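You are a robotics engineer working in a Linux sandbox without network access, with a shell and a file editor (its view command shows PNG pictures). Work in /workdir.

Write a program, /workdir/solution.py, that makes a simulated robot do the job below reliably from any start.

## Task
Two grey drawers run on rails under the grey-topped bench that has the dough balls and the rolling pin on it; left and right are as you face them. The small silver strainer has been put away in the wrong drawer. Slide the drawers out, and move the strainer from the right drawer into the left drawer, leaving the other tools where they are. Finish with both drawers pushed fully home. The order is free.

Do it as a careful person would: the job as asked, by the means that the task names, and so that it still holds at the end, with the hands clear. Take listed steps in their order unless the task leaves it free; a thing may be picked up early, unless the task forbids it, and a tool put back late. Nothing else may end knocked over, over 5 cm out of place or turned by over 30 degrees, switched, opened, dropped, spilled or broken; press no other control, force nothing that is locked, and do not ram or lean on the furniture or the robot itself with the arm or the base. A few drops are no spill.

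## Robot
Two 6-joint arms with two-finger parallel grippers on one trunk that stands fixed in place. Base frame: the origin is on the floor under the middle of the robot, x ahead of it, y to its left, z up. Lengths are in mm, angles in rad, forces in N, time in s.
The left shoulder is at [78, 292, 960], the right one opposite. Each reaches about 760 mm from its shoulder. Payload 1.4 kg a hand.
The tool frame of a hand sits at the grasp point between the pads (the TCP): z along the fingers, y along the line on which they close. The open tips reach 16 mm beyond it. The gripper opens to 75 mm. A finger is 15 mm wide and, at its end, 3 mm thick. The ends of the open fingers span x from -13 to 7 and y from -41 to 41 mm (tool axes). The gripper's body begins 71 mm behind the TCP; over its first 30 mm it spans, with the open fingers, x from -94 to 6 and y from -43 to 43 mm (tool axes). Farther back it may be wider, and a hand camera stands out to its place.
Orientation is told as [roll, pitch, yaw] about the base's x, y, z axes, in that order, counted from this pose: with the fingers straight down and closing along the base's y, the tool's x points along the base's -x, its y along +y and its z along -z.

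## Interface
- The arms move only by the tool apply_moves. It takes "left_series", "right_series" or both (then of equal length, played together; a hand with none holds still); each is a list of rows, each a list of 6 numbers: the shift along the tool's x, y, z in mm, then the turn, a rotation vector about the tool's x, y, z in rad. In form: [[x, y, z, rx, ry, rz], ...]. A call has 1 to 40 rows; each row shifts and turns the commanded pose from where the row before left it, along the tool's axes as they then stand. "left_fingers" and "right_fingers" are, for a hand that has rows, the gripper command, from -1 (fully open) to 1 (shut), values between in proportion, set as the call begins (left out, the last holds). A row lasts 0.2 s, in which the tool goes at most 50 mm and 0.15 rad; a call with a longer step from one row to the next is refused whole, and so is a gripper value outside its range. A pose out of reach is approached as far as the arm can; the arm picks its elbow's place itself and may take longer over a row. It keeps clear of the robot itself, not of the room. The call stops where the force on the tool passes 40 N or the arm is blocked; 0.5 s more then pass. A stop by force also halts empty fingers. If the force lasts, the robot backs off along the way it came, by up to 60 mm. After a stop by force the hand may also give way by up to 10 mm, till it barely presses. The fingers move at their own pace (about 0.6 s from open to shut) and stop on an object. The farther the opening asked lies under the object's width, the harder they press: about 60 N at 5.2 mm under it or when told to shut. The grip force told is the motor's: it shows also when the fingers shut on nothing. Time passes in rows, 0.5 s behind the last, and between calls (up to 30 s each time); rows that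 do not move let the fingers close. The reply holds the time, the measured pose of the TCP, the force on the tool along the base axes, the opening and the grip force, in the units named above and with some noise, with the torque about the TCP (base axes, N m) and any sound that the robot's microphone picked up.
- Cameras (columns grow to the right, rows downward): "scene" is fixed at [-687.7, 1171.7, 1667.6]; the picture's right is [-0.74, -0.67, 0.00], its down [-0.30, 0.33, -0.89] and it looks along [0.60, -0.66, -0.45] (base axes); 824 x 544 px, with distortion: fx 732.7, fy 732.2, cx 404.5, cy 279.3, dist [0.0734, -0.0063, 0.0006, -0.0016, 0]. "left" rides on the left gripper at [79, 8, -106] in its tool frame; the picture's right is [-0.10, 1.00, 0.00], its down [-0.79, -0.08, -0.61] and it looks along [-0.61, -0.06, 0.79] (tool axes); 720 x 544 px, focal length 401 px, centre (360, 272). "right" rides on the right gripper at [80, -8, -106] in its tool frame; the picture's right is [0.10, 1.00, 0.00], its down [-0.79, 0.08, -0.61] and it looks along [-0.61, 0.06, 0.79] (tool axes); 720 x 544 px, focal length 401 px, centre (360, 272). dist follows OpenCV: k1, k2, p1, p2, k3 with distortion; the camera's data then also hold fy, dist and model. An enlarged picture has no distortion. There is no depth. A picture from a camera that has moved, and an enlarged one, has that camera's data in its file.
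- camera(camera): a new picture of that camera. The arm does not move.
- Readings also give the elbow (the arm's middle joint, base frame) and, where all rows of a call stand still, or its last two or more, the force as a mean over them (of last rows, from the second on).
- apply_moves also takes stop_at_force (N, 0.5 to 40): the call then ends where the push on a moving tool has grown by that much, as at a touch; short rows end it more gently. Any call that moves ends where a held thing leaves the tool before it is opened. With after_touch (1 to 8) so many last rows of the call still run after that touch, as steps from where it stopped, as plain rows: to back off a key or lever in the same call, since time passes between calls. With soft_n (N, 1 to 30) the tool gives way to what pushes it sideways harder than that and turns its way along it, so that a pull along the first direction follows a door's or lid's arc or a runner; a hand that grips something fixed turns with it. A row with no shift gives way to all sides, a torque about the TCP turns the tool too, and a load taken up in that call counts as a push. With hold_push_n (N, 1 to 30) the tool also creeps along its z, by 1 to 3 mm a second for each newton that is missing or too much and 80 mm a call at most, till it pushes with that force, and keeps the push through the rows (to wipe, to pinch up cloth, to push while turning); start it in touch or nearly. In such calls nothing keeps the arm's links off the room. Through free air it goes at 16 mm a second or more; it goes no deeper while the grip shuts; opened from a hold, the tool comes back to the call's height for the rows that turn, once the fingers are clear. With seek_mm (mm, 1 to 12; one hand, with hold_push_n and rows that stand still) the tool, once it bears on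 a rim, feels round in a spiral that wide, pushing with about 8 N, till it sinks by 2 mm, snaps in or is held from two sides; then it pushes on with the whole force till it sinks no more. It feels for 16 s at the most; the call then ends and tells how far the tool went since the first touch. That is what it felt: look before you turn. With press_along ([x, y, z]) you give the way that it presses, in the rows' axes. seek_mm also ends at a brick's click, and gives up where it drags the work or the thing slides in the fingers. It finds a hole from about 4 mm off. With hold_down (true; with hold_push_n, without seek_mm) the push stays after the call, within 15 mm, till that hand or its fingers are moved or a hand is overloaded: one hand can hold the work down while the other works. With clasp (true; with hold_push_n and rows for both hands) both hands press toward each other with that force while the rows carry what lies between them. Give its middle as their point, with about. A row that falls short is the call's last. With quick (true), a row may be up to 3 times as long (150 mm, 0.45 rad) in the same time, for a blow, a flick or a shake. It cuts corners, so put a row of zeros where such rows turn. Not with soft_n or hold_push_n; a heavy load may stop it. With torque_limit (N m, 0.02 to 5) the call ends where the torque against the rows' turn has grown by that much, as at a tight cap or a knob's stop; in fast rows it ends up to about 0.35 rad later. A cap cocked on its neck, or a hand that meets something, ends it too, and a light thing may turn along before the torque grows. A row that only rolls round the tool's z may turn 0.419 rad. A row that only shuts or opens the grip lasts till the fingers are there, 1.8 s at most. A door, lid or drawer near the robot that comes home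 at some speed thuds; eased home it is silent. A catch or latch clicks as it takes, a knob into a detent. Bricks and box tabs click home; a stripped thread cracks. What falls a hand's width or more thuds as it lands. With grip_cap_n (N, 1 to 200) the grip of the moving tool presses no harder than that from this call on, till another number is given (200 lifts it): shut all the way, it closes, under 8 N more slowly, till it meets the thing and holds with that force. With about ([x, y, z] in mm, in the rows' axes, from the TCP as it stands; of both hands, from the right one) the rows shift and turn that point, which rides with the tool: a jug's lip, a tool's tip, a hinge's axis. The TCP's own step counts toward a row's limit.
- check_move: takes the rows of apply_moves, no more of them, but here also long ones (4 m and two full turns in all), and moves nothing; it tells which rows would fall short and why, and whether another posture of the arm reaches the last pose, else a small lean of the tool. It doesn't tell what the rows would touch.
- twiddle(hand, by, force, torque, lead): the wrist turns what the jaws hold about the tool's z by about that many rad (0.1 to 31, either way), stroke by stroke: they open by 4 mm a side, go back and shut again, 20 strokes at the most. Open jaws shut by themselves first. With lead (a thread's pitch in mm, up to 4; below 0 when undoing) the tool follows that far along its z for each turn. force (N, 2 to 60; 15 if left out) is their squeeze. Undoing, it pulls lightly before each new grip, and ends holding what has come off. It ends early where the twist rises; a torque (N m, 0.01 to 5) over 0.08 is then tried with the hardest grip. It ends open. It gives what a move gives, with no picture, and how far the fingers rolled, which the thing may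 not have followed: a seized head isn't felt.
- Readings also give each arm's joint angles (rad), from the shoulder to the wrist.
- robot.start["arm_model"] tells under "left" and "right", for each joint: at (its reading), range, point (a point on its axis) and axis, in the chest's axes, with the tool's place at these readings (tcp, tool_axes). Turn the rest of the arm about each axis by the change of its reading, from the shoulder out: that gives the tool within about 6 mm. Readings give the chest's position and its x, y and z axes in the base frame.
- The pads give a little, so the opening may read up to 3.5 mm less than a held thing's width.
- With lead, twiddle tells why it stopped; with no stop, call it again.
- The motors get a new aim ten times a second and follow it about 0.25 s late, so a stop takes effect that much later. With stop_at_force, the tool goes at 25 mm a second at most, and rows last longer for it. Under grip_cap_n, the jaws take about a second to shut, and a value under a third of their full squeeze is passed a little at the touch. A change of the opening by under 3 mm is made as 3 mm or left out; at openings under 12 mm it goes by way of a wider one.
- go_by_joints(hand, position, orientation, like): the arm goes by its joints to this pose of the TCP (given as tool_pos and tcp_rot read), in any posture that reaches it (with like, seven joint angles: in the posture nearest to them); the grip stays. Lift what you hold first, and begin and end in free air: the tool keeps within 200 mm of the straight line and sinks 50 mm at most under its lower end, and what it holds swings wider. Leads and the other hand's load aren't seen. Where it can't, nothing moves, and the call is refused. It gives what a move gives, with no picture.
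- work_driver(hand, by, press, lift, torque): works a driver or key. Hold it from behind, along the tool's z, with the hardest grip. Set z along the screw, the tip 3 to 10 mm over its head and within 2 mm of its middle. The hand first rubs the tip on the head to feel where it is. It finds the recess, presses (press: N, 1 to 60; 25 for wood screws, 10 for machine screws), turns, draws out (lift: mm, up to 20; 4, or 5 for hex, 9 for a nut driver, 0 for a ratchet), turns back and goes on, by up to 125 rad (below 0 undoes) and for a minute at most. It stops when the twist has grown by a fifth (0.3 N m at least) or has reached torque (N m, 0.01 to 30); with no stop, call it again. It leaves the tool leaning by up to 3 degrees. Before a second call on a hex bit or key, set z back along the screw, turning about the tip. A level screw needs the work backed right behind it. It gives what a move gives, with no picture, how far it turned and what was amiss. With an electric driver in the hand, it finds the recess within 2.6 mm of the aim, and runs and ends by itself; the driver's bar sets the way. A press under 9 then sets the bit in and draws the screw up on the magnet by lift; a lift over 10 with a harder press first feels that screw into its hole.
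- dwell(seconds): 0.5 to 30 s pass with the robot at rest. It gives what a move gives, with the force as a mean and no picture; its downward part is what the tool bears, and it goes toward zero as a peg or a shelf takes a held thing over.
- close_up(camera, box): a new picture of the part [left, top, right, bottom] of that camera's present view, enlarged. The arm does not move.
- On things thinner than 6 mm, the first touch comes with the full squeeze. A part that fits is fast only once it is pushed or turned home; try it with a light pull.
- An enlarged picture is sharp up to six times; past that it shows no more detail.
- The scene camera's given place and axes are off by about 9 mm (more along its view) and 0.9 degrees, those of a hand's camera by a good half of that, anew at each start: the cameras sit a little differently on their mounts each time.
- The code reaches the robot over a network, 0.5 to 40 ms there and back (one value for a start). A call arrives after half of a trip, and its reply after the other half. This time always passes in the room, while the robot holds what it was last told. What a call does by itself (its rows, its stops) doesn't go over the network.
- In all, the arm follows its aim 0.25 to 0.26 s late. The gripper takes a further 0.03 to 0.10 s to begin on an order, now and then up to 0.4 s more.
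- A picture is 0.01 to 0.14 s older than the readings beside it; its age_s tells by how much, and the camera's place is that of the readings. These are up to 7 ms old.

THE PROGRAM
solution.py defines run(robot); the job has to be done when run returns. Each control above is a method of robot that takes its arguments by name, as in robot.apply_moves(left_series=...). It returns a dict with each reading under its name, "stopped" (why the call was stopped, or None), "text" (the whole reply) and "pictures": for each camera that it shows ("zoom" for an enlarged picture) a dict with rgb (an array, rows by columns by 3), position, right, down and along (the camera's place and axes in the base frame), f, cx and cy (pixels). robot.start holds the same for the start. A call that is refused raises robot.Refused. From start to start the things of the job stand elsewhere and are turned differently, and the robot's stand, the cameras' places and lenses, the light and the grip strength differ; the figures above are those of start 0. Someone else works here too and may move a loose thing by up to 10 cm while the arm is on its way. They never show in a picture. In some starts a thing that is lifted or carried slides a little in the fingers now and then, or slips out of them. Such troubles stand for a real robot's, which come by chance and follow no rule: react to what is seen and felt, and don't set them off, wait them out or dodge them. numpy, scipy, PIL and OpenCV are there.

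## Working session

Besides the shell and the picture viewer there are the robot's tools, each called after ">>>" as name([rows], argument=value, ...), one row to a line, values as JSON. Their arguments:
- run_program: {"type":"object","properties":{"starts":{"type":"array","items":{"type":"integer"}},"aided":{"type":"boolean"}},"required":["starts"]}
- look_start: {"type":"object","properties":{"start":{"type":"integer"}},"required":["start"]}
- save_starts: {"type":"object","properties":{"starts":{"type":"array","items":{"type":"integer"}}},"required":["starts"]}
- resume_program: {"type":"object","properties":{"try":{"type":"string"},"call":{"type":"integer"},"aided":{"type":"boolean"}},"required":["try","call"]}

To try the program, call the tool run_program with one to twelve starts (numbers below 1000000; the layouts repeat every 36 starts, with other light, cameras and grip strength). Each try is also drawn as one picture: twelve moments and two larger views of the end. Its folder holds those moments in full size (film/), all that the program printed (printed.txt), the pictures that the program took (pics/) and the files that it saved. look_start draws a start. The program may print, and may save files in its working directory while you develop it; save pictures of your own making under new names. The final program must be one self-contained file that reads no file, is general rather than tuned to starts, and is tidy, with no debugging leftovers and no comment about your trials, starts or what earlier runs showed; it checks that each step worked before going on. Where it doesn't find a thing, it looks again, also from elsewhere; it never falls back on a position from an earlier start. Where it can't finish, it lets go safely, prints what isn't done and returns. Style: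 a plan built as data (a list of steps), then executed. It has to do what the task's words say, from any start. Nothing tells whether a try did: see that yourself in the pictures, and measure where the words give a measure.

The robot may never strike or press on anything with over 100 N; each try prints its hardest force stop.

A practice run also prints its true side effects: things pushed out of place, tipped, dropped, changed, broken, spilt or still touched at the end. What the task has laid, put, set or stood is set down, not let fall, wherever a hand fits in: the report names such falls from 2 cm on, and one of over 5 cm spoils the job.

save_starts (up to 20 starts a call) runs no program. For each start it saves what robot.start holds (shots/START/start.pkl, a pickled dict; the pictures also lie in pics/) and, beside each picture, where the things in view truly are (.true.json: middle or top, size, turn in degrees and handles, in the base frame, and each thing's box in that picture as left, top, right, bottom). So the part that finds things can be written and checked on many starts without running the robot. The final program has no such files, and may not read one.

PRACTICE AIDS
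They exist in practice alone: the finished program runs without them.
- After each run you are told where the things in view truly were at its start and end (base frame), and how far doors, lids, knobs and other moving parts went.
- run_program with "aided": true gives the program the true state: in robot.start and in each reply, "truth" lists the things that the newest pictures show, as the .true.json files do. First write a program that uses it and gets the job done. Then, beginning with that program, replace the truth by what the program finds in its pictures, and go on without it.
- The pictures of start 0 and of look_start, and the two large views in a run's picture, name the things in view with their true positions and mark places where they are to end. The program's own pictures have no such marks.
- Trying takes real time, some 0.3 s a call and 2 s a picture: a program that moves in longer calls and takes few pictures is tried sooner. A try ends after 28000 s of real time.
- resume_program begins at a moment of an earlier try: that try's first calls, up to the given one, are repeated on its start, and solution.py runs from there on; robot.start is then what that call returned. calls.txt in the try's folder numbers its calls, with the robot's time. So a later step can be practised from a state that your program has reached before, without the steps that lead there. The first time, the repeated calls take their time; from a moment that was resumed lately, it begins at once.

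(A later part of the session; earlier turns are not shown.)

```bash
cd /workdir/dev; ls; wc -l 0_head.py a_base.py b_view.py c_bench.py d_strainer.py e_arm.py f_plan.py g_job.py; cat g_job.py
```

```text
0_head.py
a_base.py
b_view.py
ba.pkl
bak10
bak6
bak7
bak8
bak9
brief.sh
build.sh
c_bench.py
c_bench0.py
c_plan0.py
clean.py
clean_old.py
clut.pkl
d_arm0.py
d_strainer.py
data.py
e1.py
e2.py
e3.py
e4.py
e5.py
e_arm.py
e_arm_old.py
ed.py
explore_lib.py
f_plan.py
fin.py
g_job.py
g_job_old.py
keep_solution.py
kin.py
lastlook.py
mounts.pkl
o0.txt
o1.txt
o2.txt
o_new.txt
o_old.txt
obs.pkl
p1.py
p2.py
p3.py
p4.py
p5.py
pl.py
psheet.py
rb.py
rs.py
sab.py
sheet.py
show.py
t1.py
t10.py
t11.py
t12.py
t13.py
t14.py
t15.py
t16.py
t17.py
t18.py
t19.py
t2.py
t20.py
t21.py
t22.py
t23.py
t24.py
t25.py
t26.py
t27.py
t28.py
t29.py
t3.py
t30.py
t31.py
t32.py
t33.py
t34.py
t35.py
t36.py
t4.py
t40.py
t41.py
t42.py
t43.py
t44.py
t45.py
t46.py
t47.py
t48.py
t5.py
t50.py
t51.py
t52.py
t53.py
t54.py
t55.py
t56.py
t57.py
t58.py
t59.py
t6.py
t60.py
t61.py
t62.py
t63.py
t64.py
t65.py
t66.py
t67.py
t68.py
t7.py
t70.py
t71.py
t72.py
t73.py
t74.py
t75.py
t76.py
t77.py
t78.py
t79.py
t8.py
t80.py
t81.py
t82.py
t83.py
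t84.py
t85.py
t86.py
t87.py
t88.py
t89.py
t9.py
vis0.py
wv.py
z_debug.py
    8 0_head.py
   95 a_base.py
  152 b_view.py
  215 c_bench.py
  195 d_strainer.py
  139 e_arm.py
  430 f_plan.py
  350 g_job.py
 1584 total

# ---------------------------------------------------------------------------------------------
# The job
# ---------------------------------------------------------------------------------------------

# Where a camera stands and what it aims at, in a drawer's frame, to see all that lies in it.
STANDS = [((0, 0, 1080), (200, 0, FLOOR_Z)), ((20, 110, 1060), (170, 30, FLOOR_Z)),
          ((130, 0, 1080), (260, 0, FLOOR_Z)), ((20, -110, 1060), (170, -30, FLOOR_Z))]
MORE_STANDS = [((90, 130, 1020), (290, -40, FLOOR_Z)), ((70, 0, 1020), (330, 0, FLOOR_Z)),
               ((90, -130, 1020), (290, 40, FLOOR_Z))]

# How high the strainer's rim lies when it is upright or face down on the floor, or on something.
ON_FLOOR = FLOOR_Z + np.array([34, 2])
ANY_HEIGHT = np.r_[ON_FLOOR, FLOOR_Z + np.array([19, 48, 62, 76, 90])]

# Ever wider searches for it: further stands, the rim's heights, and the certainty asked.
SEARCHES = [([], ON_FLOOR, 0.52), ([], ANY_HEIGHT, 0.52), (MORE_STANDS, ANY_HEIGHT, 0.44)]


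def bench_from(sightings):
    """The bench's pose in the base frame, if two sightings from well apart agree on it."""
    for (_, *first), (_, *second) in itertools.combinations(sightings, 2):
        read, true = [second[k][:3, 3] - first[k][:3, 3] for k in (0, 1)]
        rotation = turn(np.arctan2(np.cross(true, read)[2], true[:2] @ read[:2]) * EZ)
        slant = turn_vector(first[0][:3, :3].T @ rotation @ first[1][:3, :3])
        agreed = np.linalg.norm(rotation @ true - read) < 22 and np.linalg.norm(slant) < 0.25
        if agreed and np.linalg.norm(read) > 150:
            middle = first[0][:3, 3] + read / 2 - rotation @ (first[1][:3, 3] + true / 2)
            return pose(rotation, middle * (1, 1, 0))
    return None


class Job:
    """What the robot knows of the drawers, and the things that it can do with them."""

    def __init__(self, robot):
        self.arms = [Arm(robot, hand) for hand in SIDE]
        self.slides, self.doubt = dict(SHUT), dict(SHUT)
        self.active = None  # the arm that is not parked
        self.laid = False  # whether the strainer was last set down in the left drawer as planned
        self.transfers = self.halts = 0  # how often it was reached for, and set down on the way

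    def look(self, arm):
        """Takes a picture, and corrects by it where the hand and the drawers are thought to be.
        Returns its view in the bench frame, or None if it doesn't show enough of the bench."""
        view = arm.take_view()
        likeliest = np.linalg.inv(arm.bench) @ shifted(view.tool, -np.mean(arm.offsets, 0))
        doubt = {name: self.doubt[name] + 6 for name in SIDE}
        fix = best_fix(view, pose(arm.pose[:3, :3], likeliest[:3, 3]), self.slides, doubt)
        if not fix.good:
            return None
        arm.learn(view.tool, fix.camera @ np.linalg.inv(view.mount))
        arm.offsets.append(arm.offset)
        for name in SIDE:
            if fix.met[name] >= 25:
                trust = 1.0 if self.doubt[name] > 5 else 0.4
                self.slides[name] += trust * (fix.slides[name] - self.slides[name])
                self.doubt[name] = 0.0
        return replace(view, camera=fix.camera)

    def look_from(self, arm, stand):
        """Looks from this tool pose and, if the bench doesn't show there, from higher up."""
        self.travel(arm, stand)
        if self.look(arm):
            return True
        higher = shifted(stand, (-20, 0, 50))
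        if hand_risk(arm, higher[None], arm.read("opening"), self.slides)[0] > 1:
            return False
        arm.go([higher])
        view = self.look(arm)
        arm.go([stand])
        return view is not None

    def travel(self, arm, goal):
        if self.active is not arm:
            self.park()
        self.active = arm
        arm.take_aim()
        arm.go(plan_travel(arm, goal, self.slides))

    def park(self):
        """Takes the hand that was last at work out of the way."""
        if self.active:
            self.travel(self.active, self.active.as_true(park_reading(self.active.hand)))
        self.active = None

    def note_mishap(self):
        """Has the next plans avoid the hand's present pose, and the next looks doubt the slides."""
        if self.active:
            self.active.mishaps.append(self.active.pose)
        self.doubt = {name: max(doubt, 10.0) for name, doubt in self.doubt.items()}

    def find_drawers(self):
        """Learns where the cameras sit on the hands, and seeks the bench from several places."""
        for arm in self.arms:
            arm.take_aim()
            raised = shifted(arm.reading, max(980 - arm.reading[2, 3], 0) * EZ)
            arm.go_as_read([raised, home_reading(arm.hand)])
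            views = []
            for opening in (0, OPEN):
                arm.set_fingers(opening)
                views.append(arm.take_view())
            arm.mount_error = arm.mount_error + mount_error(views)
        sightings, bench = [], None
        for stand, arm in itertools.product([(0, 250), (35, 200), (-35, 200), (0, 450)], self.arms):
            if bench is None:
                arm.go_as_read([home_reading(arm.hand, *stand)])
                view = arm.take_view()
                fix = find_bench(view)
                if fix.share > 0.68 and min(fix.met["left"], fix.met["right"]) >= 20:
                    sightings.append((arm, view.tool, fix.camera @ np.linalg.inv(view.mount)))
                    bench = bench_from(sightings)
        if bench is None:
            raise Trouble("the two drawers were not seen")
        for arm in self.arms:
            arm.bench, arm.bench_turn = bench, bench[:3, :3]
            arm.go_as_read([park_reading(arm.hand)])
        for arm, reading, true in sightings:
            arm.learn(reading, true)

    def stroke(self, name, arm, hold, grip, end):
        """Takes hold of a drawer and slides it toward an end. Tells whether it was felt to stop."""
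        arm.set_fingers(hold.opening)
        if not self.look_from(arm, backed(hold.tool(name, self.slides, grip), APPROACH)):
            raise Trouble(f"the {name} drawer's {hold.part} was not seen")
        tool, gripped = hold.tool(name, self.slides, grip), False
        try:
            arm.follow([backed(tool, 40), tool])
            gripped = hold.holds(arm.set_fingers(0, grip_cap_n=200))
            if not gripped:
                raise Trouble(f"the {name} drawer's {hold.part} was missed")
            way = -EX if end > max(self.slides[name], 0) else EX
            stopped = arm.drag(way, abs(end - self.slides[name]), to_stop=end == 0)
        finally:
            if gripped:
                self.slides[name] = float(np.clip(hold.point[0] - arm.pose[0, 3], 0, TRAVEL))
                self.doubt[name] = 3.0 if hold.holds(arm.read("opening")) else 50.0
            arm.set_fingers(hold.opening - 6)
            unbent = pose(tool[:3, :3], arm.pose[:3, 3])
            arm.go([unbent, backed(unbent, APPROACH)], CREEP)
        self.look(arm)
        return stopped

    def slide(self, name, goal):
        """Slides a drawer toward a goal, stroke by stroke. Tells whether it was felt to stop."""
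        for _ in range(4):
            plan = plan_stroke(self.arms, name, goal, self.slides)
            if plan is None:
                return False
            if self.stroke(name, *plan):
                return True
        return False

    def slide_out(self, name):
        self.slide(name, free_travel(self.arms[0].bench, name))
        if self.slides[name] < 200:
            raise Trouble(f"the {name} drawer came out only {self.slides[name]:.0f} mm")

    def push_home(self, name):
        if not self.slide(name, 0.0) or self.slides[name] > 7:
            raise Trouble(f"the {name} drawer is not surely home")

    def view_drawer(self, name, stands):
        """Looks into a drawer from these stands, with the hand that reaches them best."""
        origin = drawer_origin(name, self.slides)
        plans = {arm: [plan_view(arm, origin + eye, origin + target, self.slides)
                       for eye, target in stands] for arm in self.arms}
        costs = {arm: sum(cost for cost, _ in plans[arm]) + 0.1 * (arm.hand != name)
                 for arm in self.arms}
        arm = min(costs, key=costs.get)
        views = []
        for _, goal in plans[arm]:
            self.travel(arm, goal)
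            if arm.read("opening") < OPEN - 2:
                arm.set_fingers(OPEN)
            views.append(self.look(arm))
        return [view for view in views if view]

    def survey(self, name):
        views = self.view_drawer(name, STANDS)
        if len(views) < 3:
            views += self.view_drawer(name, MORE_STANDS)
        if len(views) < 3:
            raise Trouble(f"the {name} drawer was not seen well")
        return views

    def spot_strainer(self, views, heights, least):
        """The strainer's pose, if the drawers' views show it with its rim near these heights, and
        with at least this certainty."""
        depths = np.arange(INSIDE_FRONT + 20, INSIDE_BACK - 30, 3)
        places = grid(depths, span(INSIDE_HALF + 10, 3), (0,))
        found = []
        for name, height in itertools.product(views, heights):
            origin = drawer_origin(name, self.slides) + height * EZ
            strainer = find_strainer(views[name], places + origin)
            found.append((certainty(views[name], strainer, self.slides), strainer))
        best, strainer = max(found, key=lambda option: option[0])
        return strainer if best > least else None

    def search_strainer(self, views):
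        """The strainer's pose in either drawer, however it lies, or None. Adds views if need be."""
        for stands, heights, least in SEARCHES:
            for name in SIDE:
                views[name] += self.view_drawer(name, stands)
            strainer = self.spot_strainer(views, heights, least)
            if strainer is not None:
                return strainer
        return None

    def is_put_away(self, strainer):
        """Whether the strainer lies low inside the left drawer. If it fell there or lies on top of
        something, it is taken up and set down again, unless that has been tried time and again."""
        enough = self.transfers > 4
        if strainer is None or not (self.laid or enough):
            return False
        centres = place(strainer, STRAINER_SPHERES[:, :3]) - drawer_origin("left", self.slides)
        top = (centres[:, 2] + STRAINER_SPHERES[:, 3]).max()
        return (centres[:, 0].min() > INSIDE_FRONT - 8
                and np.abs(centres[:, 1]).max() < INSIDE_HALF + 8
                and top < (FRONT_TOP_Z - 4 if enough else RIM_Z - 6))

    def move_strainer(self):
        """Takes the strainer on, till it is seen to lie well in the left drawer."""
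        for _ in range(6):
            views = {"left": self.survey("left")}
            if self.laid and self.is_put_away(self.spot_strainer(views, ON_FLOOR, 0.52)):
                return
            views["right"] = self.survey("right")
            strainer = self.search_strainer(views)
            if self.is_put_away(strainer):
                return
            if strainer is None and self.laid:
                print("The strainer was set down in the left drawer, but can't be made out there.")
                return
            if strainer is None:
                raise Trouble("the strainer was not seen")
            clutter = [Clutter(views[name], name, self.slides, strainer) for name in SIDE]
            if min(len(things.floor_seen) for things in clutter) < 200:
                raise Trouble("too little was seen of the drawers' floors")
            may_halt = self.halts < 2 and strainer[1, 3] < 0
            transfer = plan_next_transfer(self.arms, strainer, self.slides, clutter, may_halt)
            if transfer.cost > COST_LIMIT:
                raise Trouble("the hand has too little room to take the strainer")
            self.take_over(strainer, transfer)
        raise Trouble("the strainer doesn't lie well")

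    def take_over(self, strainer, transfer):
        """Picks the strainer up and sets it down. What the arm should read over its new place is
        learnt first, since the strainer will block the camera's view there."""
        arm, grasp, way_out = transfer.arm, transfer.grasp, transfer.way_out
        self.look_from(arm, transfer.way_in[-1])
        readings = arm.as_read(np.array([transfer.midway, *transfer.way_in]))
        self.look_from(arm, way_out[-1])
        arm.set_fingers(grasp.opening)
        ways_up = [way_out]
        try:
            arm.follow([way_out[2]])
            self.sight_strainer(arm, strainer, grasp, 22)
            self.laid = False
            self.transfers += 1
            arm.follow([way_out[1]])
            self.sight_strainer(arm, strainer, grasp, 14)
            arm.follow([way_out[1], shifted(way_out[0], -grasp.sink * EZ)])
            if not grasp.holds(arm.set_fingers(0, grip_cap_n=40)):
                raise Trouble("the strainer was missed")
            arm.take_aim()
            midway, *way_in = map(arm.as_true, readings)
            ways_up.append(way_in)
            low = shifted(way_in[0], (arm.pose[2, 3] - way_out[0][2, 3]) * EZ)
            self.carry(arm, grasp, [*way_out[1:], midway, *way_in[:0:-1], low])
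            self.laid = transfer.landing[1, 3] > 0
            self.halts += not self.laid
        except Trouble:
            arm.mishaps.append(way_out[0])
            raise
        finally:
            arm.take_aim()
            arm.set_fingers(grasp.release)
            self.laid = self.laid and "thud" not in arm.reply["text"]
            arm.follow(nearest_way_up(ways_up, arm.pose), 20)

    def sight_strainer(self, arm, strainer, grasp, leeway):
        """Checks from close by, unless it is hidden there, that the strainer lies within so many
        mm of where it should, and corrects by it where the hand is thought to be."""
        view = arm.take_view()
        view = replace(view, camera=arm.pose @ view.mount)
        if share_shown([view], strainer, self.slides) < 0.5:
            return
        scales = [view, view.shrunk(2)]
        seen = refind_strainer(scales, strainer)
        shift = ((strainer - seen) @ grasp.tool)[:3, 3]
        twist = turn_vector(seen[:3, :3] @ strainer[:3, :3].T)[2]
        in_place = np.linalg.norm(shift) < leeway and abs(twist) < 0.17
        if not in_place or certainty(scales, seen, self.slides) < 0.4:
            raise Trouble("the strainer is no longer where it was seen")
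        arm.learn(view.tool, shifted(arm.pose, shift))

    def carry(self, arm, grasp, way):
        """Takes the held strainer through these poses, or else back to where it lay."""
        passed, high = [arm.pose], max(corner[2, 3] for corner in way)
        try:
            for corner in way:
                in_drawer = min(corner[2, 3], passed[-1][2, 3]) < high - 30
                arm.follow([corner], 12 if in_drawer else STRIDE)
                if not grasp.holds(arm.read("opening")):
                    raise Trouble("the strainer slipped out")
                passed.append(corner)
        except Trouble:
            if grasp.holds(arm.set_fingers(0)):
                arm.mishaps.append(way[-1])
                arm.follow(passed[::-1])
            raise


@dataclass
class Step:
    """What is to be done, the job's method that does it and checks it, and how often to try."""
    what: str
    action: Callable
    arguments: tuple = ()
    tries: int = 4


PLAN = [
    Step("find the two drawers", Job.find_drawers, tries=2),
    Step("slide the right drawer out", Job.slide_out, ("right",)),
    Step("slide the left drawer out", Job.slide_out, ("left",)),
    Step("move the strainer into the left drawer", Job.move_strainer, tries=8),
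    Step("push the left drawer home", Job.push_home, ("left",)),
    Step("push the right drawer home", Job.push_home, ("right",)),
    Step("take the hands clear", Job.park),
]


def run(robot):
    job = Job(robot)
    for number, step in enumerate(PLAN):
        for _ in range(step.tries):
            try:
                step.action(job, *step.arguments)
                break
            except (Trouble, robot.Refused) as trouble:
                print(f"Trying to {step.what}: {trouble}")
                job.note_mishap()
        else:
            with suppress(Trouble, robot.Refused):
                job.park()
            print("Not done: " + "; ".join(rest.what for rest in PLAN[number:]))
            return
    print("All steps are done.")
```

```bash
cd /workdir; grep -n "STRAINER\|TRANSFER\|too little\|laid" runs/032_start1203/log.txt | head -50; cat runs/032_start1203/printed.txt | head -30
```

```text
115:STRAINER [13, 14, 15, 16] [ 57.7  71.6 730. ] -131 [13.7 -0.  55.6] [ 0.  -0.5] 0.30 0.33 3.5s
116:STRAINER [13, 14, 15, 16] [ 95.5  46.2 697.8] -110 [  0.1   0.3 -57.3] [ 0.1 -0. ] 0.31 0.36 2.4s
117:STRAINER [17, 18, 19, 20] [ -70.1 -153.7  730.2] 178 [13.2  0.1 55.8] [0.2 0.8] 0.67 0.68 3.2s
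118:STRAINER [17, 18, 19, 20] [ -51.8 -150.4  698.3] 176 [ -0.1   0.4 -57.3] [0.6 1. ] 0.47 0.48 2.4s
119:TRANSFER 3.81 left width 4 [ 14.3 -30.5   2.5] z [-7.7 -1.4 -6.3] out [-50.   0.  55.] to [-187.9  252.   730. ] 170 in [ 0.  0. 70.] 19.8s
221:STRAINER [25, 26, 27, 28] [-172.7  248.6  728.8] -168 [12.2 -5.4 55.7] [-1.2  1.3] 0.47 0.49 3.1s
222:STRAINER [25, 26, 27, 28] [-159.4  252.5  699. ] -168 [  0.8   0.1 -57.3] [ 1.  -0.5] 0.36 0.38 2.4s
237:STRAINER [25, 26, 27, 28] [-172.8  248.5  729. ] -168 [12.3 -5.7 55.7] [-1.   1.2] 0.47 0.50 3.3s
238:STRAINER [25, 26, 27, 28] [-159.3  252.6  699. ] -168 [  0.8   0.  -57.3] [ 1.  -0.5] 0.36 0.38 2.6s
239:STRAINER [29, 30, 31, 32] [ 67.  -47.2 729.8] -18 [13.4  0.3 55.7] [-0.2 -0.1] 0.33 0.37 3.4s
240:STRAINER [29, 30, 31, 32] [100.4 -33.  699.1] -9 [  0.9  -0.1 -57.3] [ 1.1 -0.4] 0.39 0.48 2.6s
241:STRAINER [25, 26, 27, 28] [-172.8  248.5  729. ] -168 [12.3 -5.7 55.7] [-1.   1.2] 0.47 0.50 3.3s
242:STRAINER [25, 26, 27, 28] [-159.3  252.6  699. ] -168 [  0.8   0.  -57.3] [ 1.  -0.5] 0.36 0.38 2.6s
243:STRAINER [25, 26, 27, 28] [-169.2  249.4  721.6] -168 [  9.1  11.7 -55.4] [15.7  1. ] 0.49 0.51 2.6s
244:STRAINER [25, 26, 27, 28] [-174.1  247.6  732.4] -168 [11.9 -5.8 55.7] [2.4 5.6] 0.47 0.49 3.2s
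245:STRAINER [25, 26, 27, 28] [-178.5  246.8  746.3] -168 [19.6 -1.  53.8] [16.3  1.6] 0.38 0.41 3.2s
246:STRAINER [25, 26, 27, 28] [-185.5  242.3  758.4] -167 [15.1 -0.3 55.3] [28.4 24.4] 0.36 0.39 3.3s
247:STRAINER [25, 26, 27, 28] [-199.3  237.8  777.5] 64 [33.4 -0.  46.5] [47.5 -0.5] 0.21 0.25 3.5s
248:STRAINER [29, 30, 31, 32] [ 67.  -47.2 729.8] -18 [13.4  0.3 55.7] [-0.2 -0.1] 0.33 0.37 3.1s
249:STRAINER [29, 30, 31, 32] [100.4 -33.  699.1] -9 [  0.9  -0.1 -57.3] [ 1.1 -0.4] 0.39 0.48 2.4s
250:STRAINER [29, 30, 31, 32] [ 90.8 -35.9 706. ] -10 [  3.6  -0.1 -57.2] [ 6.4 -0.1] 0.38 0.45 2.3s
251:STRAINER [29, 30, 31, 32] [ 55.7 -48.6 735.8] -18 [15.7 -0.2 55.1] [5.8 0.4] 0.29 0.32 3.0s
252:STRAINER [29, 30, 31, 32] [ 45.6 -70.9 752.3] 114 [22.8 -0.4 52.6] [22.3 -0.1] 0.23 0.27 3.4s
253:STRAINER [29, 30, 31, 32] [ 37.4 -36.2 768.3] -5 [26.9 -0.3 50.6] [38.3  6.1] 0.25 0.29 3.9s
254:STRAINER [29, 30, 31, 32] [ 30.8 -35.6 780. ] 93 [34.1 -0.3 46. ] [50.   0.3] 0.22 0.24 3.7s
277:STRAINER [25, 26, 27, 28, 33, 34, 35] [-174.1  248.2  728.4] -168 [11.8 -0.8 56.1] [-1.6  2.5] 0.35 0.41 5.3s
278:STRAINER [25, 26, 27, 28, 33, 34, 35] [ 96.   44.  697.9] -110 [  0.1   0.7 -57.3] [0.  0.1] 0.28 0.38 4.0s
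279:STRAINER [25, 26, 27, 28, 33, 34, 35] [-170.3  249.7  720.5] -168 [  9.1   0.5 -56.6] [17.8  1. ] 0.34 0.40 4.4s
280:STRAINER [25, 26, 27, 28, 33, 34, 35] [-175.4  247.8  730.1] -168 [12.6 -1.2 55.9] [0.1 2.1] 0.33 0.39 5.3s
281:STRAINER [25, 26, 27, 28, 33, 34, 35] [-178.9  247.4  746.5] -169 [19.  -1.6 54. ] [16.5  3.1] 0.31 0.37 5.6s
282:STRAINER [25, 26, 27, 28, 33, 34, 35] [ 19.6  97.7 763.8] -123 [14.4 -0.5 55.5] [33.8 31.5] 0.22 0.23 5.6s
283:STRAINER [25, 26, 27, 28, 33, 34, 35] [  4.9 107.3 773.9] 137 [10.   0.2 56.4] [43.9 52.2] 0.20 0.21 6.0s
284:STRAINER [29, 30, 31, 32, 36, 37, 38] [ 70.5 -61.5 728.9] -144 [12.6  0.4 55.9] [-1.1  1. ] 0.30 0.36 5.1s
285:STRAINER [29, 30, 31, 32, 36, 37, 38] [101.  -33.  698.8] -9 [  0.8  -0.1 -57.3] [ 0.9 -0.6] 0.37 0.45 3.8s
286:STRAINER [29, 30, 31, 32, 36, 37, 38] [ 93.4 -38.7 703.5] -14 [  1.9  -3.  -57.2] [4.  1.1] 0.36 0.43 4.0s
287:STRAINER [29, 30, 31, 32, 36, 37, 38] [ 64.3 -65.4 732.4] -144 [13.3  0.6 55.7] [2.4 2.7] 0.27 0.32 5.3s
288:STRAINER [29, 30, 31, 32, 36, 37, 38] [ 53.2 -36.6 760.3] -7 [25.9  0.9 51.1] [30.3  0.2] 0.26 0.31 5.6s
289:STRAINER [29, 30, 31, 32, 36, 37, 38] [ 41.1 -34.9 765.2] -2 [27.1  0.2 50.5] [35.2  2.3] 0.26 0.29 6.0s
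290:STRAINER [29, 30, 31, 32, 36, 37, 38] [ 30.  -44.5 780. ] 87 [34.4 -0.3 45.8] [50.  -0.3] 0.24 0.26 6.1s
291:TRANSFER 87.11 left width 14 [-82.   -0.  -21.9] z [5.  0.  8.7] out [-100.    0.   35.] to [-155.2 -164.   703.1] -110 in [ 0.  0. 70.] 19.3s
306:STRAINER [39, 40, 41, 42] [-172.1  248.8  729. ] -169 [12.1 -5.5 55.7] [-1.   1.7] 0.48 0.50 2.9s
307:STRAINER [39, 40, 41, 42] [-160.   252.6  698.8] -169 [  0.5   0.7 -57.3] [ 0.8 -0. ] 0.36 0.37 2.2s
322:STRAINER [39, 40, 41, 42] [-172.1  248.8  729. ] -169 [12.1 -5.5 55.7] [-1.   1.7] 0.48 0.50 2.7s
323:STRAINER [39, 40, 41, 42] [-160.   252.6  698.8] -169 [  0.5   0.7 -57.3] [ 0.8 -0. ] 0.36 0.37 2.1s
324:STRAINER [43, 44, 45, 46] [  72.9 -292.   729.3] -135 [13.2 -0.5 55.8] [-0.7  0. ] 0.34 0.42 3.2s
325:STRAINER [43, 44, 45, 46] [101.7 -43.2 697.8] -31 [  0.2  -0.3 -57.3] [ 0.1 -0.1] 0.36 0.49 2.1s
326:STRAINER [39, 40, 41, 42] [-172.1  248.8  729. ] -169 [12.1 -5.5 55.7] [-1.   1.7] 0.48 0.50 2.8s
327:STRAINER [39, 40, 41, 42] [-160.   252.6  698.8] -169 [  0.5   0.7 -57.3] [ 0.8 -0. ] 0.36 0.37 2.1s
328:STRAINER [39, 40, 41, 42] [-167.9  249.7  720.1] -168 [  8.3  12.6 -55.3] [14.1  1.3] 0.51 0.53 2.1s
329:STRAINER [39, 40, 41, 42] [-174.   248.8  731.6] -169 [  9.7 -10.9  55.4] [1.6 9.7] 0.54 0.56 2.9s
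Trying to move the strainer into the left drawer: the hand has too little room to take the strainer
All steps are done.
```

```bash
cd /workdir/dev; cat 0_head.py a_base.py b_view.py c_bench.py
```

```text
"""Moves the small strainer from the bench's right drawer into its left one, and shuts both.

The job is the list of steps in PLAN, at the end of this file. The hand cameras find the bench by
its straight edges, and the strainer by its rim, mesh and wire handle. Each picture of the bench
also corrects the pose that the arm reports. Strokes, grasps and the strainer's new place are
chosen by the reach and the room that they leave, and each step is checked by touch and by sight.
"""

import itertools
import re
from collections.abc import Callable
from contextlib import suppress
from dataclasses import dataclass, replace
from functools import cache, cached_property

import cv2
import numpy as np
from scipy.ndimage import distance_transform_edt, label, map_coordinates
from scipy.spatial.transform import Rotation

# ---------------------------------------------------------------------------------------------
# Geometry. Poses are 4 x 4 matrices; lengths are in mm.
# ---------------------------------------------------------------------------------------------

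EX, EY, EZ = np.eye(3)
FINGERS_DOWN = np.diag([-1.0, 1.0, -1.0])
STRIDE, CREEP = 30.0, 8.0  # mm a row, in the open and close to things


def turn(vector):
    return Rotation.from_rotvec(vector).as_matrix()


def turn_vector(rotation):
    return Rotation.from_matrix(rotation).as_rotvec()


def about(axis, degrees):
    return turn(axis * np.radians(degrees))


def pose(rotation=np.eye(3), position=(0, 0, 0)):
    result = np.eye(4)
    result[:3, :3], result[:3, 3] = rotation, position
    return result


def poses_of(rotations, positions):
    """Many poses, from rotations and positions whose shapes broadcast."""
    shape = np.broadcast_shapes(rotations.shape[:-2], positions.shape[:-1])
    result = np.tile(np.eye(4), (*shape, 1, 1))
    result[..., :3, :3], result[..., :3, 3] = rotations, positions
    return result


def shifted(poses, shift):
    result = np.array(poses, float)
    result[..., :3, 3] += shift
    return result


def backed(poses, distance):
    """The tool poses drawn back along the fingers."""
    return shifted(poses, -distance * poses[..., :3, 2])


def place(poses, points):
    """Points given in the frame of one or many poses, in the frame of the poses' parent."""
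    return points @ np.swapaxes(poses[..., :3, :3], -1, -2) + poses[..., None, :3, 3]


def unit(vectors):
    return vectors / np.maximum(np.linalg.norm(vectors, axis=-1, keepdims=True), 1e-9)


def grid(*axes):
    return np.stack(np.meshgrid(*axes, indexing="ij"), -1).reshape(-1, len(axes)).astype(float)


def span(reach, step):
    return step * np.arange(-round(reach / step), round(reach / step) + 1)


def between(start, end, step):
    """Evenly spaced poses after start, up to and including end."""
    shift = end[:3, 3] - start[:3, 3]
    twist = turn_vector(start[:3, :3].T @ end[:3, :3])
    count = int(np.ceil(max(np.linalg.norm(shift) / step, np.linalg.norm(twist) / 0.1, 1)))
    return [pose(start[:3, :3] @ turn(twist * share), start[:3, 3] + shift * share)
            for share in np.arange(1, count + 1) / count]


def through(corners, step):
    """Evenly spaced poses from the first corner through all the others."""
    return [corners[0]] + [one for start, end in zip(corners, corners[1:])
                           if not np.allclose(start, end) for one in between(start, end, step)]


def fit_step(rates, misses, weights, doubt, gone=0.0):
    """The least-squares step that undoes the misses, each unknown being held to its guess."""
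    weighted = rates * weights[:, None]
    return -np.linalg.solve(weighted.T @ weighted + np.diag(doubt ** -2.0),
                            weighted.T @ (misses * weights) + gone / doubt ** 2)

# ---------------------------------------------------------------------------------------------
# Pictures of the hand cameras
# ---------------------------------------------------------------------------------------------

# The two edges of a finger that stand out in its camera's picture, in the tool frame, with y
# counted from the finger's pad.
FINGER_OUTER = np.array([(7, 1.5, 15), (7, 3.8, 4), (7, 5.5, -8), (7, 9.8, -20), (7, 15, -32),
                         (7, 20, -44)])
FINGER_INNER = np.array([(-4, 0, 15), (-13, 0, 6), (-20, 0, -3), (-24.5, 0, -12), (-30, 0, -21),
                         (-36, 0, -30)])


def sample(image, pixels):
    """The image's values at these pixels, interpolated; zero outside it."""
    return map_coordinates(image, [pixels[..., 1], pixels[..., 0]], order=1, prefilter=False)


def blurred(image, width):
    return cv2.GaussianBlur(image, (0, 0), width)


def samples_along(line, count):
    """Points on every piece of a polyline, and the direction of the line at each."""
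    share = (np.arange(count)[:, None, None] + 0.5) / count
    steps = np.diff(line, axis=0)
    return (line[:-1] + share * steps).reshape(-1, 3), np.tile(unit(steps), (count, 1))


@dataclass(eq=False)
class View:
    """A picture, with the tool's pose and opening as read, the camera's pose on the tool, and
    the camera's pose in the frame in which things are sought."""
    grey: np.ndarray
    focal: float
    centre: np.ndarray
    tool: np.ndarray
    opening: float
    mount: np.ndarray
    camera: np.ndarray

    def shrunk(self, factor):
        scale = 1 / factor
        grey = cv2.resize(self.grey, None, fx=scale, fy=scale, interpolation=cv2.INTER_AREA)
        return replace(self, grey=grey, focal=self.focal * scale,
                       centre=(self.centre + 0.5) * scale - 0.5)

    def pixels(self, camera, points):
        """Where points show, the camera's pose being given in their frame."""
        seen = (points - camera[:3, 3]) @ camera[:3, :3]
        return self.centre + self.focal * seen[..., :2] / np.maximum(seen[..., 2:], 1.0)

    def rays(self, pixels):
        flat = (pixels - self.centre) / self.focal
        return unit(np.concatenate([flat, np.ones_like(flat[..., :1])], -1))

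    @cached_property
    def slope(self):
        light = np.log(blurred(self.grey, 1.0) + 8)
        return [cv2.Sobel(light, -1, 1 - k, k) / 8 for k in (0, 1)]

    def finger_edge(self, edge, side):
        return (edge + self.opening / 2 * EY) * (1, side, 1)

    @cached_property
    def clear(self):
        """One where the gripper does not hide the room, else zero."""
        mask = np.ones(self.grey.shape, np.uint8)
        finger = np.r_[FINGER_OUTER, FINGER_INNER, [(7, 27, -58), (-60, 0, -58)]]
        parts = [self.finger_edge(finger, side) for side in (1, -1)]
        for part in parts + [grid((-40, 10), (-66, 66), (-56, -80))]:
            outline = cv2.convexHull(self.pixels(self.mount, part).astype(np.int32))
            cv2.fillConvexPoly(mask, outline, 0)
        margin = np.ones([2 * round(self.focal / 80) + 1] * 2)
        return cv2.erode(mask, margin, borderValue=0).astype(np.float32)

    def finger_match(self, errors):
        """How well the fingers' outline shows if the camera sits off its place by each error."""
        edges = [(FINGER_OUTER, 1)] + [(FINGER_INNER, -1)] * (self.opening > 24)
        total = 0
        for (edge, outward), side in itertools.product(edges, (1, -1)):
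            points, along = samples_along(self.finger_edge(edge, side), 5)
            way = unit(self.pixels(self.mount, points + along) - self.pixels(self.mount, points))
            pixels = self.pixels(self.mount, points - errors[:, None])
            gx, gy = [sample(slope, pixels) for slope in self.slope]
            brightening = outward * side * (gx * way[:, 1] - gy * way[:, 0])
            total = total + np.tanh(brightening / 0.08).sum(-1)
        return total

    def detail(self, blur):
        """The strength of fine detail, and its direction as a vector at twice its angle."""
        gx, gy = self.slope
        xx, xy, yy = [blurred(part, blur) for part in (gx * gx, gx * gy, gy * gy)]
        return xx + yy, yy - xx, -2 * xy

    @cached_property
    def noise(self):
        return max(np.quantile(self.detail(1.0)[0][self.clear > 0], 0.3), 2e-5)

    @cached_property
    def grain(self):
        strength, *direction = self.detail(1.0)
        return [part / (strength + 5 * self.noise) * self.clear for part in direction]

    @cached_property
    def speckle(self):
        """Toward one where the picture has fine detail that runs in all directions."""
        strength, *direction = self.detail(3.0)
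        mixed = strength - np.hypot(*direction)
        return mixed / (0.25 * strength + 0.75 * mixed + 5 * self.noise) * self.clear

    @cached_property
    def busy(self):
        """One on and near the sharp edges of things, zero on plain surfaces."""
        sharp = blurred(sum((slope - blurred(slope, 2.0)) ** 2 for slope in self.slope), 1.0)
        edges = sharp > max(6 * np.quantile(sharp[self.clear > 0], 0.3), 0.012 ** 2)
        return cv2.morphologyEx(edges.astype(np.float32), cv2.MORPH_CLOSE, np.ones((9, 9)))

    def line_match(self, points, ways):
        """From -1 to 1, how clearly a line runs through each point in the given direction."""
        pixels = self.pixels(self.camera, points)
        dx, dy = np.moveaxis(unit(self.pixels(self.camera, points + ways) - pixels), -1, 0)
        cosine, sine = self.grain
        return sample(cosine, pixels) * (dx * dx - dy * dy) + sample(sine, pixels) * 2 * dx * dy

    @cached_property
    def lines(self):
        """The straight lines of the room in the picture, as pairs of end pixels."""
        even = (255 * (self.grey / 255) ** 0.6).astype(np.uint8)
        found = cv2.createLineSegmentDetector(cv2.LSD_REFINE_STD, quant=1.2).detect(even)[0]
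        ends = np.zeros((0, 2, 2)) if found is None else found.reshape(-1, 2, 2).astype(float)
        inner = ends[:, :1] + np.linspace(0.1, 0.9, 5)[:, None] * np.diff(ends, axis=1)
        long = np.linalg.norm(ends[:, 1] - ends[:, 0], axis=-1) > 14
        return ends[long & (sample(self.clear, inner).mean(-1) > 0.5)]


def view_of(picture, tool, opening, mount_error):
    """The view of a picture, in which things are sought in the tool frame."""
    axes = Rotation.from_matrix(np.c_[picture["right"], picture["down"], picture["along"]])
    mount = shifted(np.linalg.inv(tool) @ pose(axes.as_matrix(), picture["position"]), mount_error)
    grey = cv2.cvtColor(picture["rgb"], cv2.COLOR_RGB2GRAY).astype(np.float32)
    centre = np.array([picture["cx"], picture["cy"]])
    return View(grey, picture["f"], centre, tool, opening, mount, camera=mount)


def mount_error(views):
    """How far the camera sits from the place that the views assume, told by the fingers."""
    best = np.zeros(3)
    for reach, step in ((13.5, 1.5), (1.6, 0.4)):
        errors = best + grid(*[span(reach, step)] * 3)
        best = errors[np.argmax(sum(view.finger_match(errors) for view in views))]
    return best

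# ---------------------------------------------------------------------------------------------
# The bench. Its frame lies on the floor midway between the two shut handles, with x into the
# bench and y to the left. A drawer's own frame lies under its handle and slides with it.
# ---------------------------------------------------------------------------------------------

SIDE = {"left": 1, "right": -1}
SHUT = {"left": 0.0, "right": 0.0}
DRAWER_Y, TRAVEL = 180.0, 320.0
BAR_Z, BAR_RADIUS = 749.0, 6.0
FLOOR_Z, RIM_Z, FRONT_TOP_Z = 696.0, 776.0, 798.0
INSIDE_FRONT, INSIDE_BACK, INSIDE_HALF = 53.0, 450.0, 170.0
SHADE_X = 45.0  # behind this the bench's top shades an open drawer

# Straight edges: start, axis, length, and how far to one side of it a round bar's outline lies.
BENCH_EDGES = [((13, -450, 880), 1, 900, 0), ((17, -450, 847), 1, 900, 0),
               ((38, -450, 807), 1, 900, 0)]
DRAWER_EDGES = [((37, -177, FRONT_TOP_Z), 1, 354, 0), ((51, -177, FRONT_TOP_Z), 1, 354, 0),
                ((37, -177, 687.5), 1, 354, 0),
                *[((37, y, 688), 2, 110, 0) for y in (-177, 177)],
                *[((70, y, RIM_Z), 0, 360, 0) for y in (-170.5, 170.5)],
                *[((0, -60, BAR_Z), 1, 120, side * BAR_RADIUS) for side in (-1, 1)],
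                *[((10, y, BAR_Z), 0, 26, side * BAR_RADIUS)
                  for y in (-71, 71) for side in (-1, 1)]]

# Solids, as boxes between two corners.
BENCH_BOXES = [((14, -2000, 847), (900, 2000, 880)), ((38, -2000, 807), (900, 2000, 850)),
               ((70, -2000, 880), (900, 2000, 1010))]
DRAWER_BOXES = [((37, -177, 688), (INSIDE_FRONT, 177, FRONT_TOP_Z)),
                ((INSIDE_FRONT, -170, 688), (INSIDE_BACK, 170, FLOOR_Z)),
                ((INSIDE_BACK - 2, -173, 688), (INSIDE_BACK + 5, 173, RIM_Z)),
                *[((INSIDE_FRONT, y - 3, 688), (INSIDE_BACK, y + 3, RIM_Z)) for y in (-170, 170)]]


def drawer_origin(name, slides):
    return np.array([-slides[name], DRAWER_Y * SIDE[name], 0.0])


def room_boxes(slides):
    drawers = [np.array(DRAWER_BOXES) + drawer_origin(name, slides) for name in SIDE]
    return np.concatenate([BENCH_BOXES, *drawers])


def in_sight(points, eye, slides):
    """Whether no part of the bench hides each point from the eye."""
    boxes = np.delete(room_boxes(slides), 2, axis=0)
    sight = (points - eye)[..., None, :] + 1e-9
    near, far = (boxes[:, 0] + 2.5 - eye) / sight, (boxes[:, 1] - 2.5 - eye) / sight
    enter, leave = np.minimum(near, far).max(-1), np.maximum(near, far).min(-1)
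    return ~((enter < leave) & (enter < 1) & (leave > 0)).any(-1)


def edge_points(eye, slides):
    """Points on the edges in sight, their edge's axis, and their drawer's side or zero."""
    parts = [(BENCH_EDGES, np.zeros(3), 0)]
    parts += [(DRAWER_EDGES, drawer_origin(name, slides), side) for name, side in SIDE.items()]
    rows = []
    for edges, origin, owner in parts:
        for start, axis, length, aside in edges:
            way = np.eye(3)[axis]
            points = origin + start + np.arange(5, length, 10)[:, None] * way
            points += aside * unit(np.cross(way, points - eye))
            rows.append(np.c_[points, np.tile((axis, owner), (len(points), 1))])
    rows = np.concatenate(rows)
    rows = rows[in_sight(rows[:, :3], eye, slides)]
    return rows[:, :3], rows[:, 3].astype(int), rows[:, 4].astype(int)


def line_planes(view):
    """For each line of a picture, the normal of its plane through the camera, and its length."""
    rays = view.rays(view.lines)
    lengths = np.linalg.norm(view.lines[:, 1] - view.lines[:, 0], axis=-1)
    return unit(np.cross(rays[:, 0], rays[:, 1])), lengths


def square_up(view, guess, yaw_reach):
    """The camera's rotation near a guess in which most lines run along the three axes."""
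    normals, lengths = line_planes(view)
    long = np.argsort(-lengths)[:120]
    leans = turn(np.radians(grid(span(9, 1), span(9, 1), (0,))))
    yaws = turn(np.radians(span(yaw_reach, 1))[:, None] * EZ)
    tries = (yaws[:, None] @ leans @ guess).reshape(-1, 3, 3)
    off = np.abs(tries @ normals[long].T).min(1)
    rotation = tries[np.argmax(np.maximum(1 - (off / 0.03) ** 2, 0) @ lengths[long])]
    for width in (0.015, 0.01, 0.006, 0.004, 0.004):
        turned = normals @ rotation.T
        axes = np.eye(3)[np.abs(turned).argmin(1)]
        off = (turned * axes).sum(-1)
        weight = lengths * np.exp(-0.25 * (off / width) ** 2)
        rotation = turn(fit_step(np.cross(turned, axes), off, weight, np.ones(3))) @ rotation
    return rotation


def edge_scorer(view, rotation, blur):
    """A function that tells how well edge points meet the picture's lines from many places."""
    normals, _ = line_planes(view)
    maps = []
    for axis in range(3):
        blank = np.ones(view.grey.shape, np.uint8)
        lines = view.lines[np.abs(normals @ rotation[axis]) < 0.03]
        cv2.polylines(blank, lines.round().astype(np.int32), False, 0)
        distance = np.minimum(cv2.distanceTransform(blank, cv2.DIST_L2, 3), 100)
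        maps.append((np.exp(-0.5 * (distance / blur) ** 2) - 0.45) * view.clear)

    def score(points, axes, eyes):
        pixels = view.pixels(pose(rotation), points - eyes[:, None])
        return sum(sample(maps[axis], pixels[:, axes == axis]).sum(-1) for axis in range(3))
    return score


@dataclass
class Fix:
    """A camera's pose in the bench frame, the drawers' slides, and how well the edges agree."""
    camera: np.ndarray
    slides: dict
    met: dict
    share: float

    @property
    def shows_front(self):
        return max(self.met[name] for name in SIDE) >= 15

    @property
    def good(self):
        return self.share > (0.5 if self.shows_front else 0.62) and sum(self.met.values()) > 40


def search_edges(view, guess, slides, slide_doubt, reach):
    """The camera's place within reach of its guessed one, and the drawers' slides within their
    doubt, at which the most edges meet lines."""
    score, slides = edge_scorer(view, guess[:3, :3], 2.5), dict(slides)
    eye, shifts = guess[:3, 3], grid(*[span(reach, 2.5)] * 3)
    for _ in range(2):
        gain = score(*edge_points(eye, slides)[:2], guess[:3, 3] + shifts)
        eye = guess[:3, 3] + shifts[np.argmax(gain - 10 * ((shifts / reach) ** 2).sum(-1))]
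        for name, side in SIDE.items():
            points, axes, owners = edge_points(eye, slides)
            more = span(slide_doubt[name], 2)
            own = (owners == side) & (axes != 0)
            gain = score(points[own], axes[own], eye + more[:, None] * EX) - np.abs(more) / 10
            slides[name] += more[np.argmax(gain)]
    return eye, slides


def nearest_lines(view, pixels, headings):
    """How far each pixel lies beside the nearest line with its heading, and that line's normal."""
    starts, lengths = view.lines[:, 0], line_planes(view)[1]
    ways = unit(view.lines[:, 1] - starts)
    normals = ways[:, ::-1] * (1, -1)
    along, off = [((pixels[:, None] - starts) * way).sum(-1) for way in (ways, normals)]
    parallel = np.abs(headings @ normals.T) < 0.03 + 1.5 / lengths
    off = np.where(parallel & (along > -3) & (along < lengths + 3), off, 99)
    nearest = np.abs(off).argmin(1)
    return off[np.arange(len(off)), nearest], normals[nearest]


def fit_edges(view, guess, slides, slide_doubt, reach=10.0):
    """Moves the camera from its guessed pose, and slides the drawers, till the edges fit. The
    unknowns are the camera's place in mm, its turn in mrad, and the two slides."""
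    eye, slides = search_edges(view, guess, slides, slide_doubt, reach)
    camera = pose(guess[:3, :3], eye)
    doubt = np.r_[[0.4 * reach] * 3, [2] * 3, [min(slide_doubt[name], 3) + 0.01 for name in SIDE]]
    for width in (3, 3, 2, 2, 1.5, 1.5):
        points, axes, owners = edge_points(camera[:3, 3], slides)
        pixels = view.pixels(camera, points)
        shown = sample(view.clear, pixels) > 0.5
        points, axes, owners, pixels = points[shown], axes[shown], owners[shown], pixels[shown]
        headings = unit(view.pixels(camera, points + np.eye(3)[axes]) - pixels)
        off, normals = nearest_lines(view, pixels, headings)
        motions = [-axis for axis in np.eye(3)]
        motions += [-np.cross(axis, points - camera[:3, 3]) / 1000 for axis in np.eye(3)]
        motions += [-EX * (owners == side)[:, None] for side in SIDE.values()]
        rates = np.transpose([((view.pixels(camera, points + motion) - pixels) * normals).sum(-1)
                              for motion in motions])
        turned = turn_vector(camera[:3, :3] @ guess[:3, :3].T)
        gone = np.r_[camera[:3, 3] - guess[:3, 3], 1000 * turned, 0, 0]
        step = fit_step(rates, off, np.exp(-0.25 * (off / width) ** 2) / 3, doubt, gone)
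        camera = pose(turn(step[3:6] / 1000) @ camera[:3, :3], camera[:3, 3] + step[:3])
        slides = {name: slides[name] + more for name, more in zip(SIDE, step[6:])}
    close = np.abs(off) < 2
    met = {name: int((close & (owners == side) & (axes != 0)).sum()) for name, side in SIDE.items()}
    return Fix(camera, slides, {**met, "rest": int(close.sum()) - sum(met.values())},
               close.sum() / max(len(close), 1))


def best_fix(view, tool, slides, slide_doubt):
    """The fix that best suits a picture taken from about this pose of the tool. Where no drawer's
    front shows, the lines tell the pitch poorly, so a poor fit has other pitches tried."""
    squared = square_up(view, (tool @ view.mount)[:3, :3], 10) @ view.mount[:3, :3].T

    def fit(pitch, reach):
        guess = pose(about(EY, pitch) @ squared, tool[:3, 3]) @ view.mount
        fix = fit_edges(view, guess, slides, slide_doubt, reach)
        return fix.good * fix.share - reach / 250 - abs(pitch) / 100, fix
    fits = [fit(0, 10), fit(0, 20)]
    if not any(fix.shows_front or fix.share > 0.74 for _, fix in fits):
        fits += [fit(pitch, 20) for pitch in span(6, 1.5) if pitch]
    return max(fits, key=lambda option: option[0])[1]


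def find_bench(view):
    """Searches a picture for the two shut drawers, wherever they are before the camera."""
    read = view.tool @ view.mount
    squared = square_up(view, read[:3, :3], 45)
    found = []
    for quarter in (-90, 0, 90):
        rotation = about(EZ, quarter) @ squared
        if rotation[0, 2] < 0.2:
            continue
        height = view.tool[2, 3] + (rotation @ view.mount[:3, :3].T @ view.mount[:3, 3])[2]
        eyes = grid(np.arange(-750, -140, 8), span(800, 10), (height,))
        points, axes, _ = edge_points(np.array([-350, 0, height]), SHUT)
        score = edge_scorer(view, rotation, 5)(points[::2], axes[::2], eyes)
        found.append(fit_edges(view, pose(rotation, eyes[np.argmax(score)]), SHUT, SHUT))
    return max(found, key=lambda fix: fix.share * (fix.met["left"] + fix.met["right"]))
```

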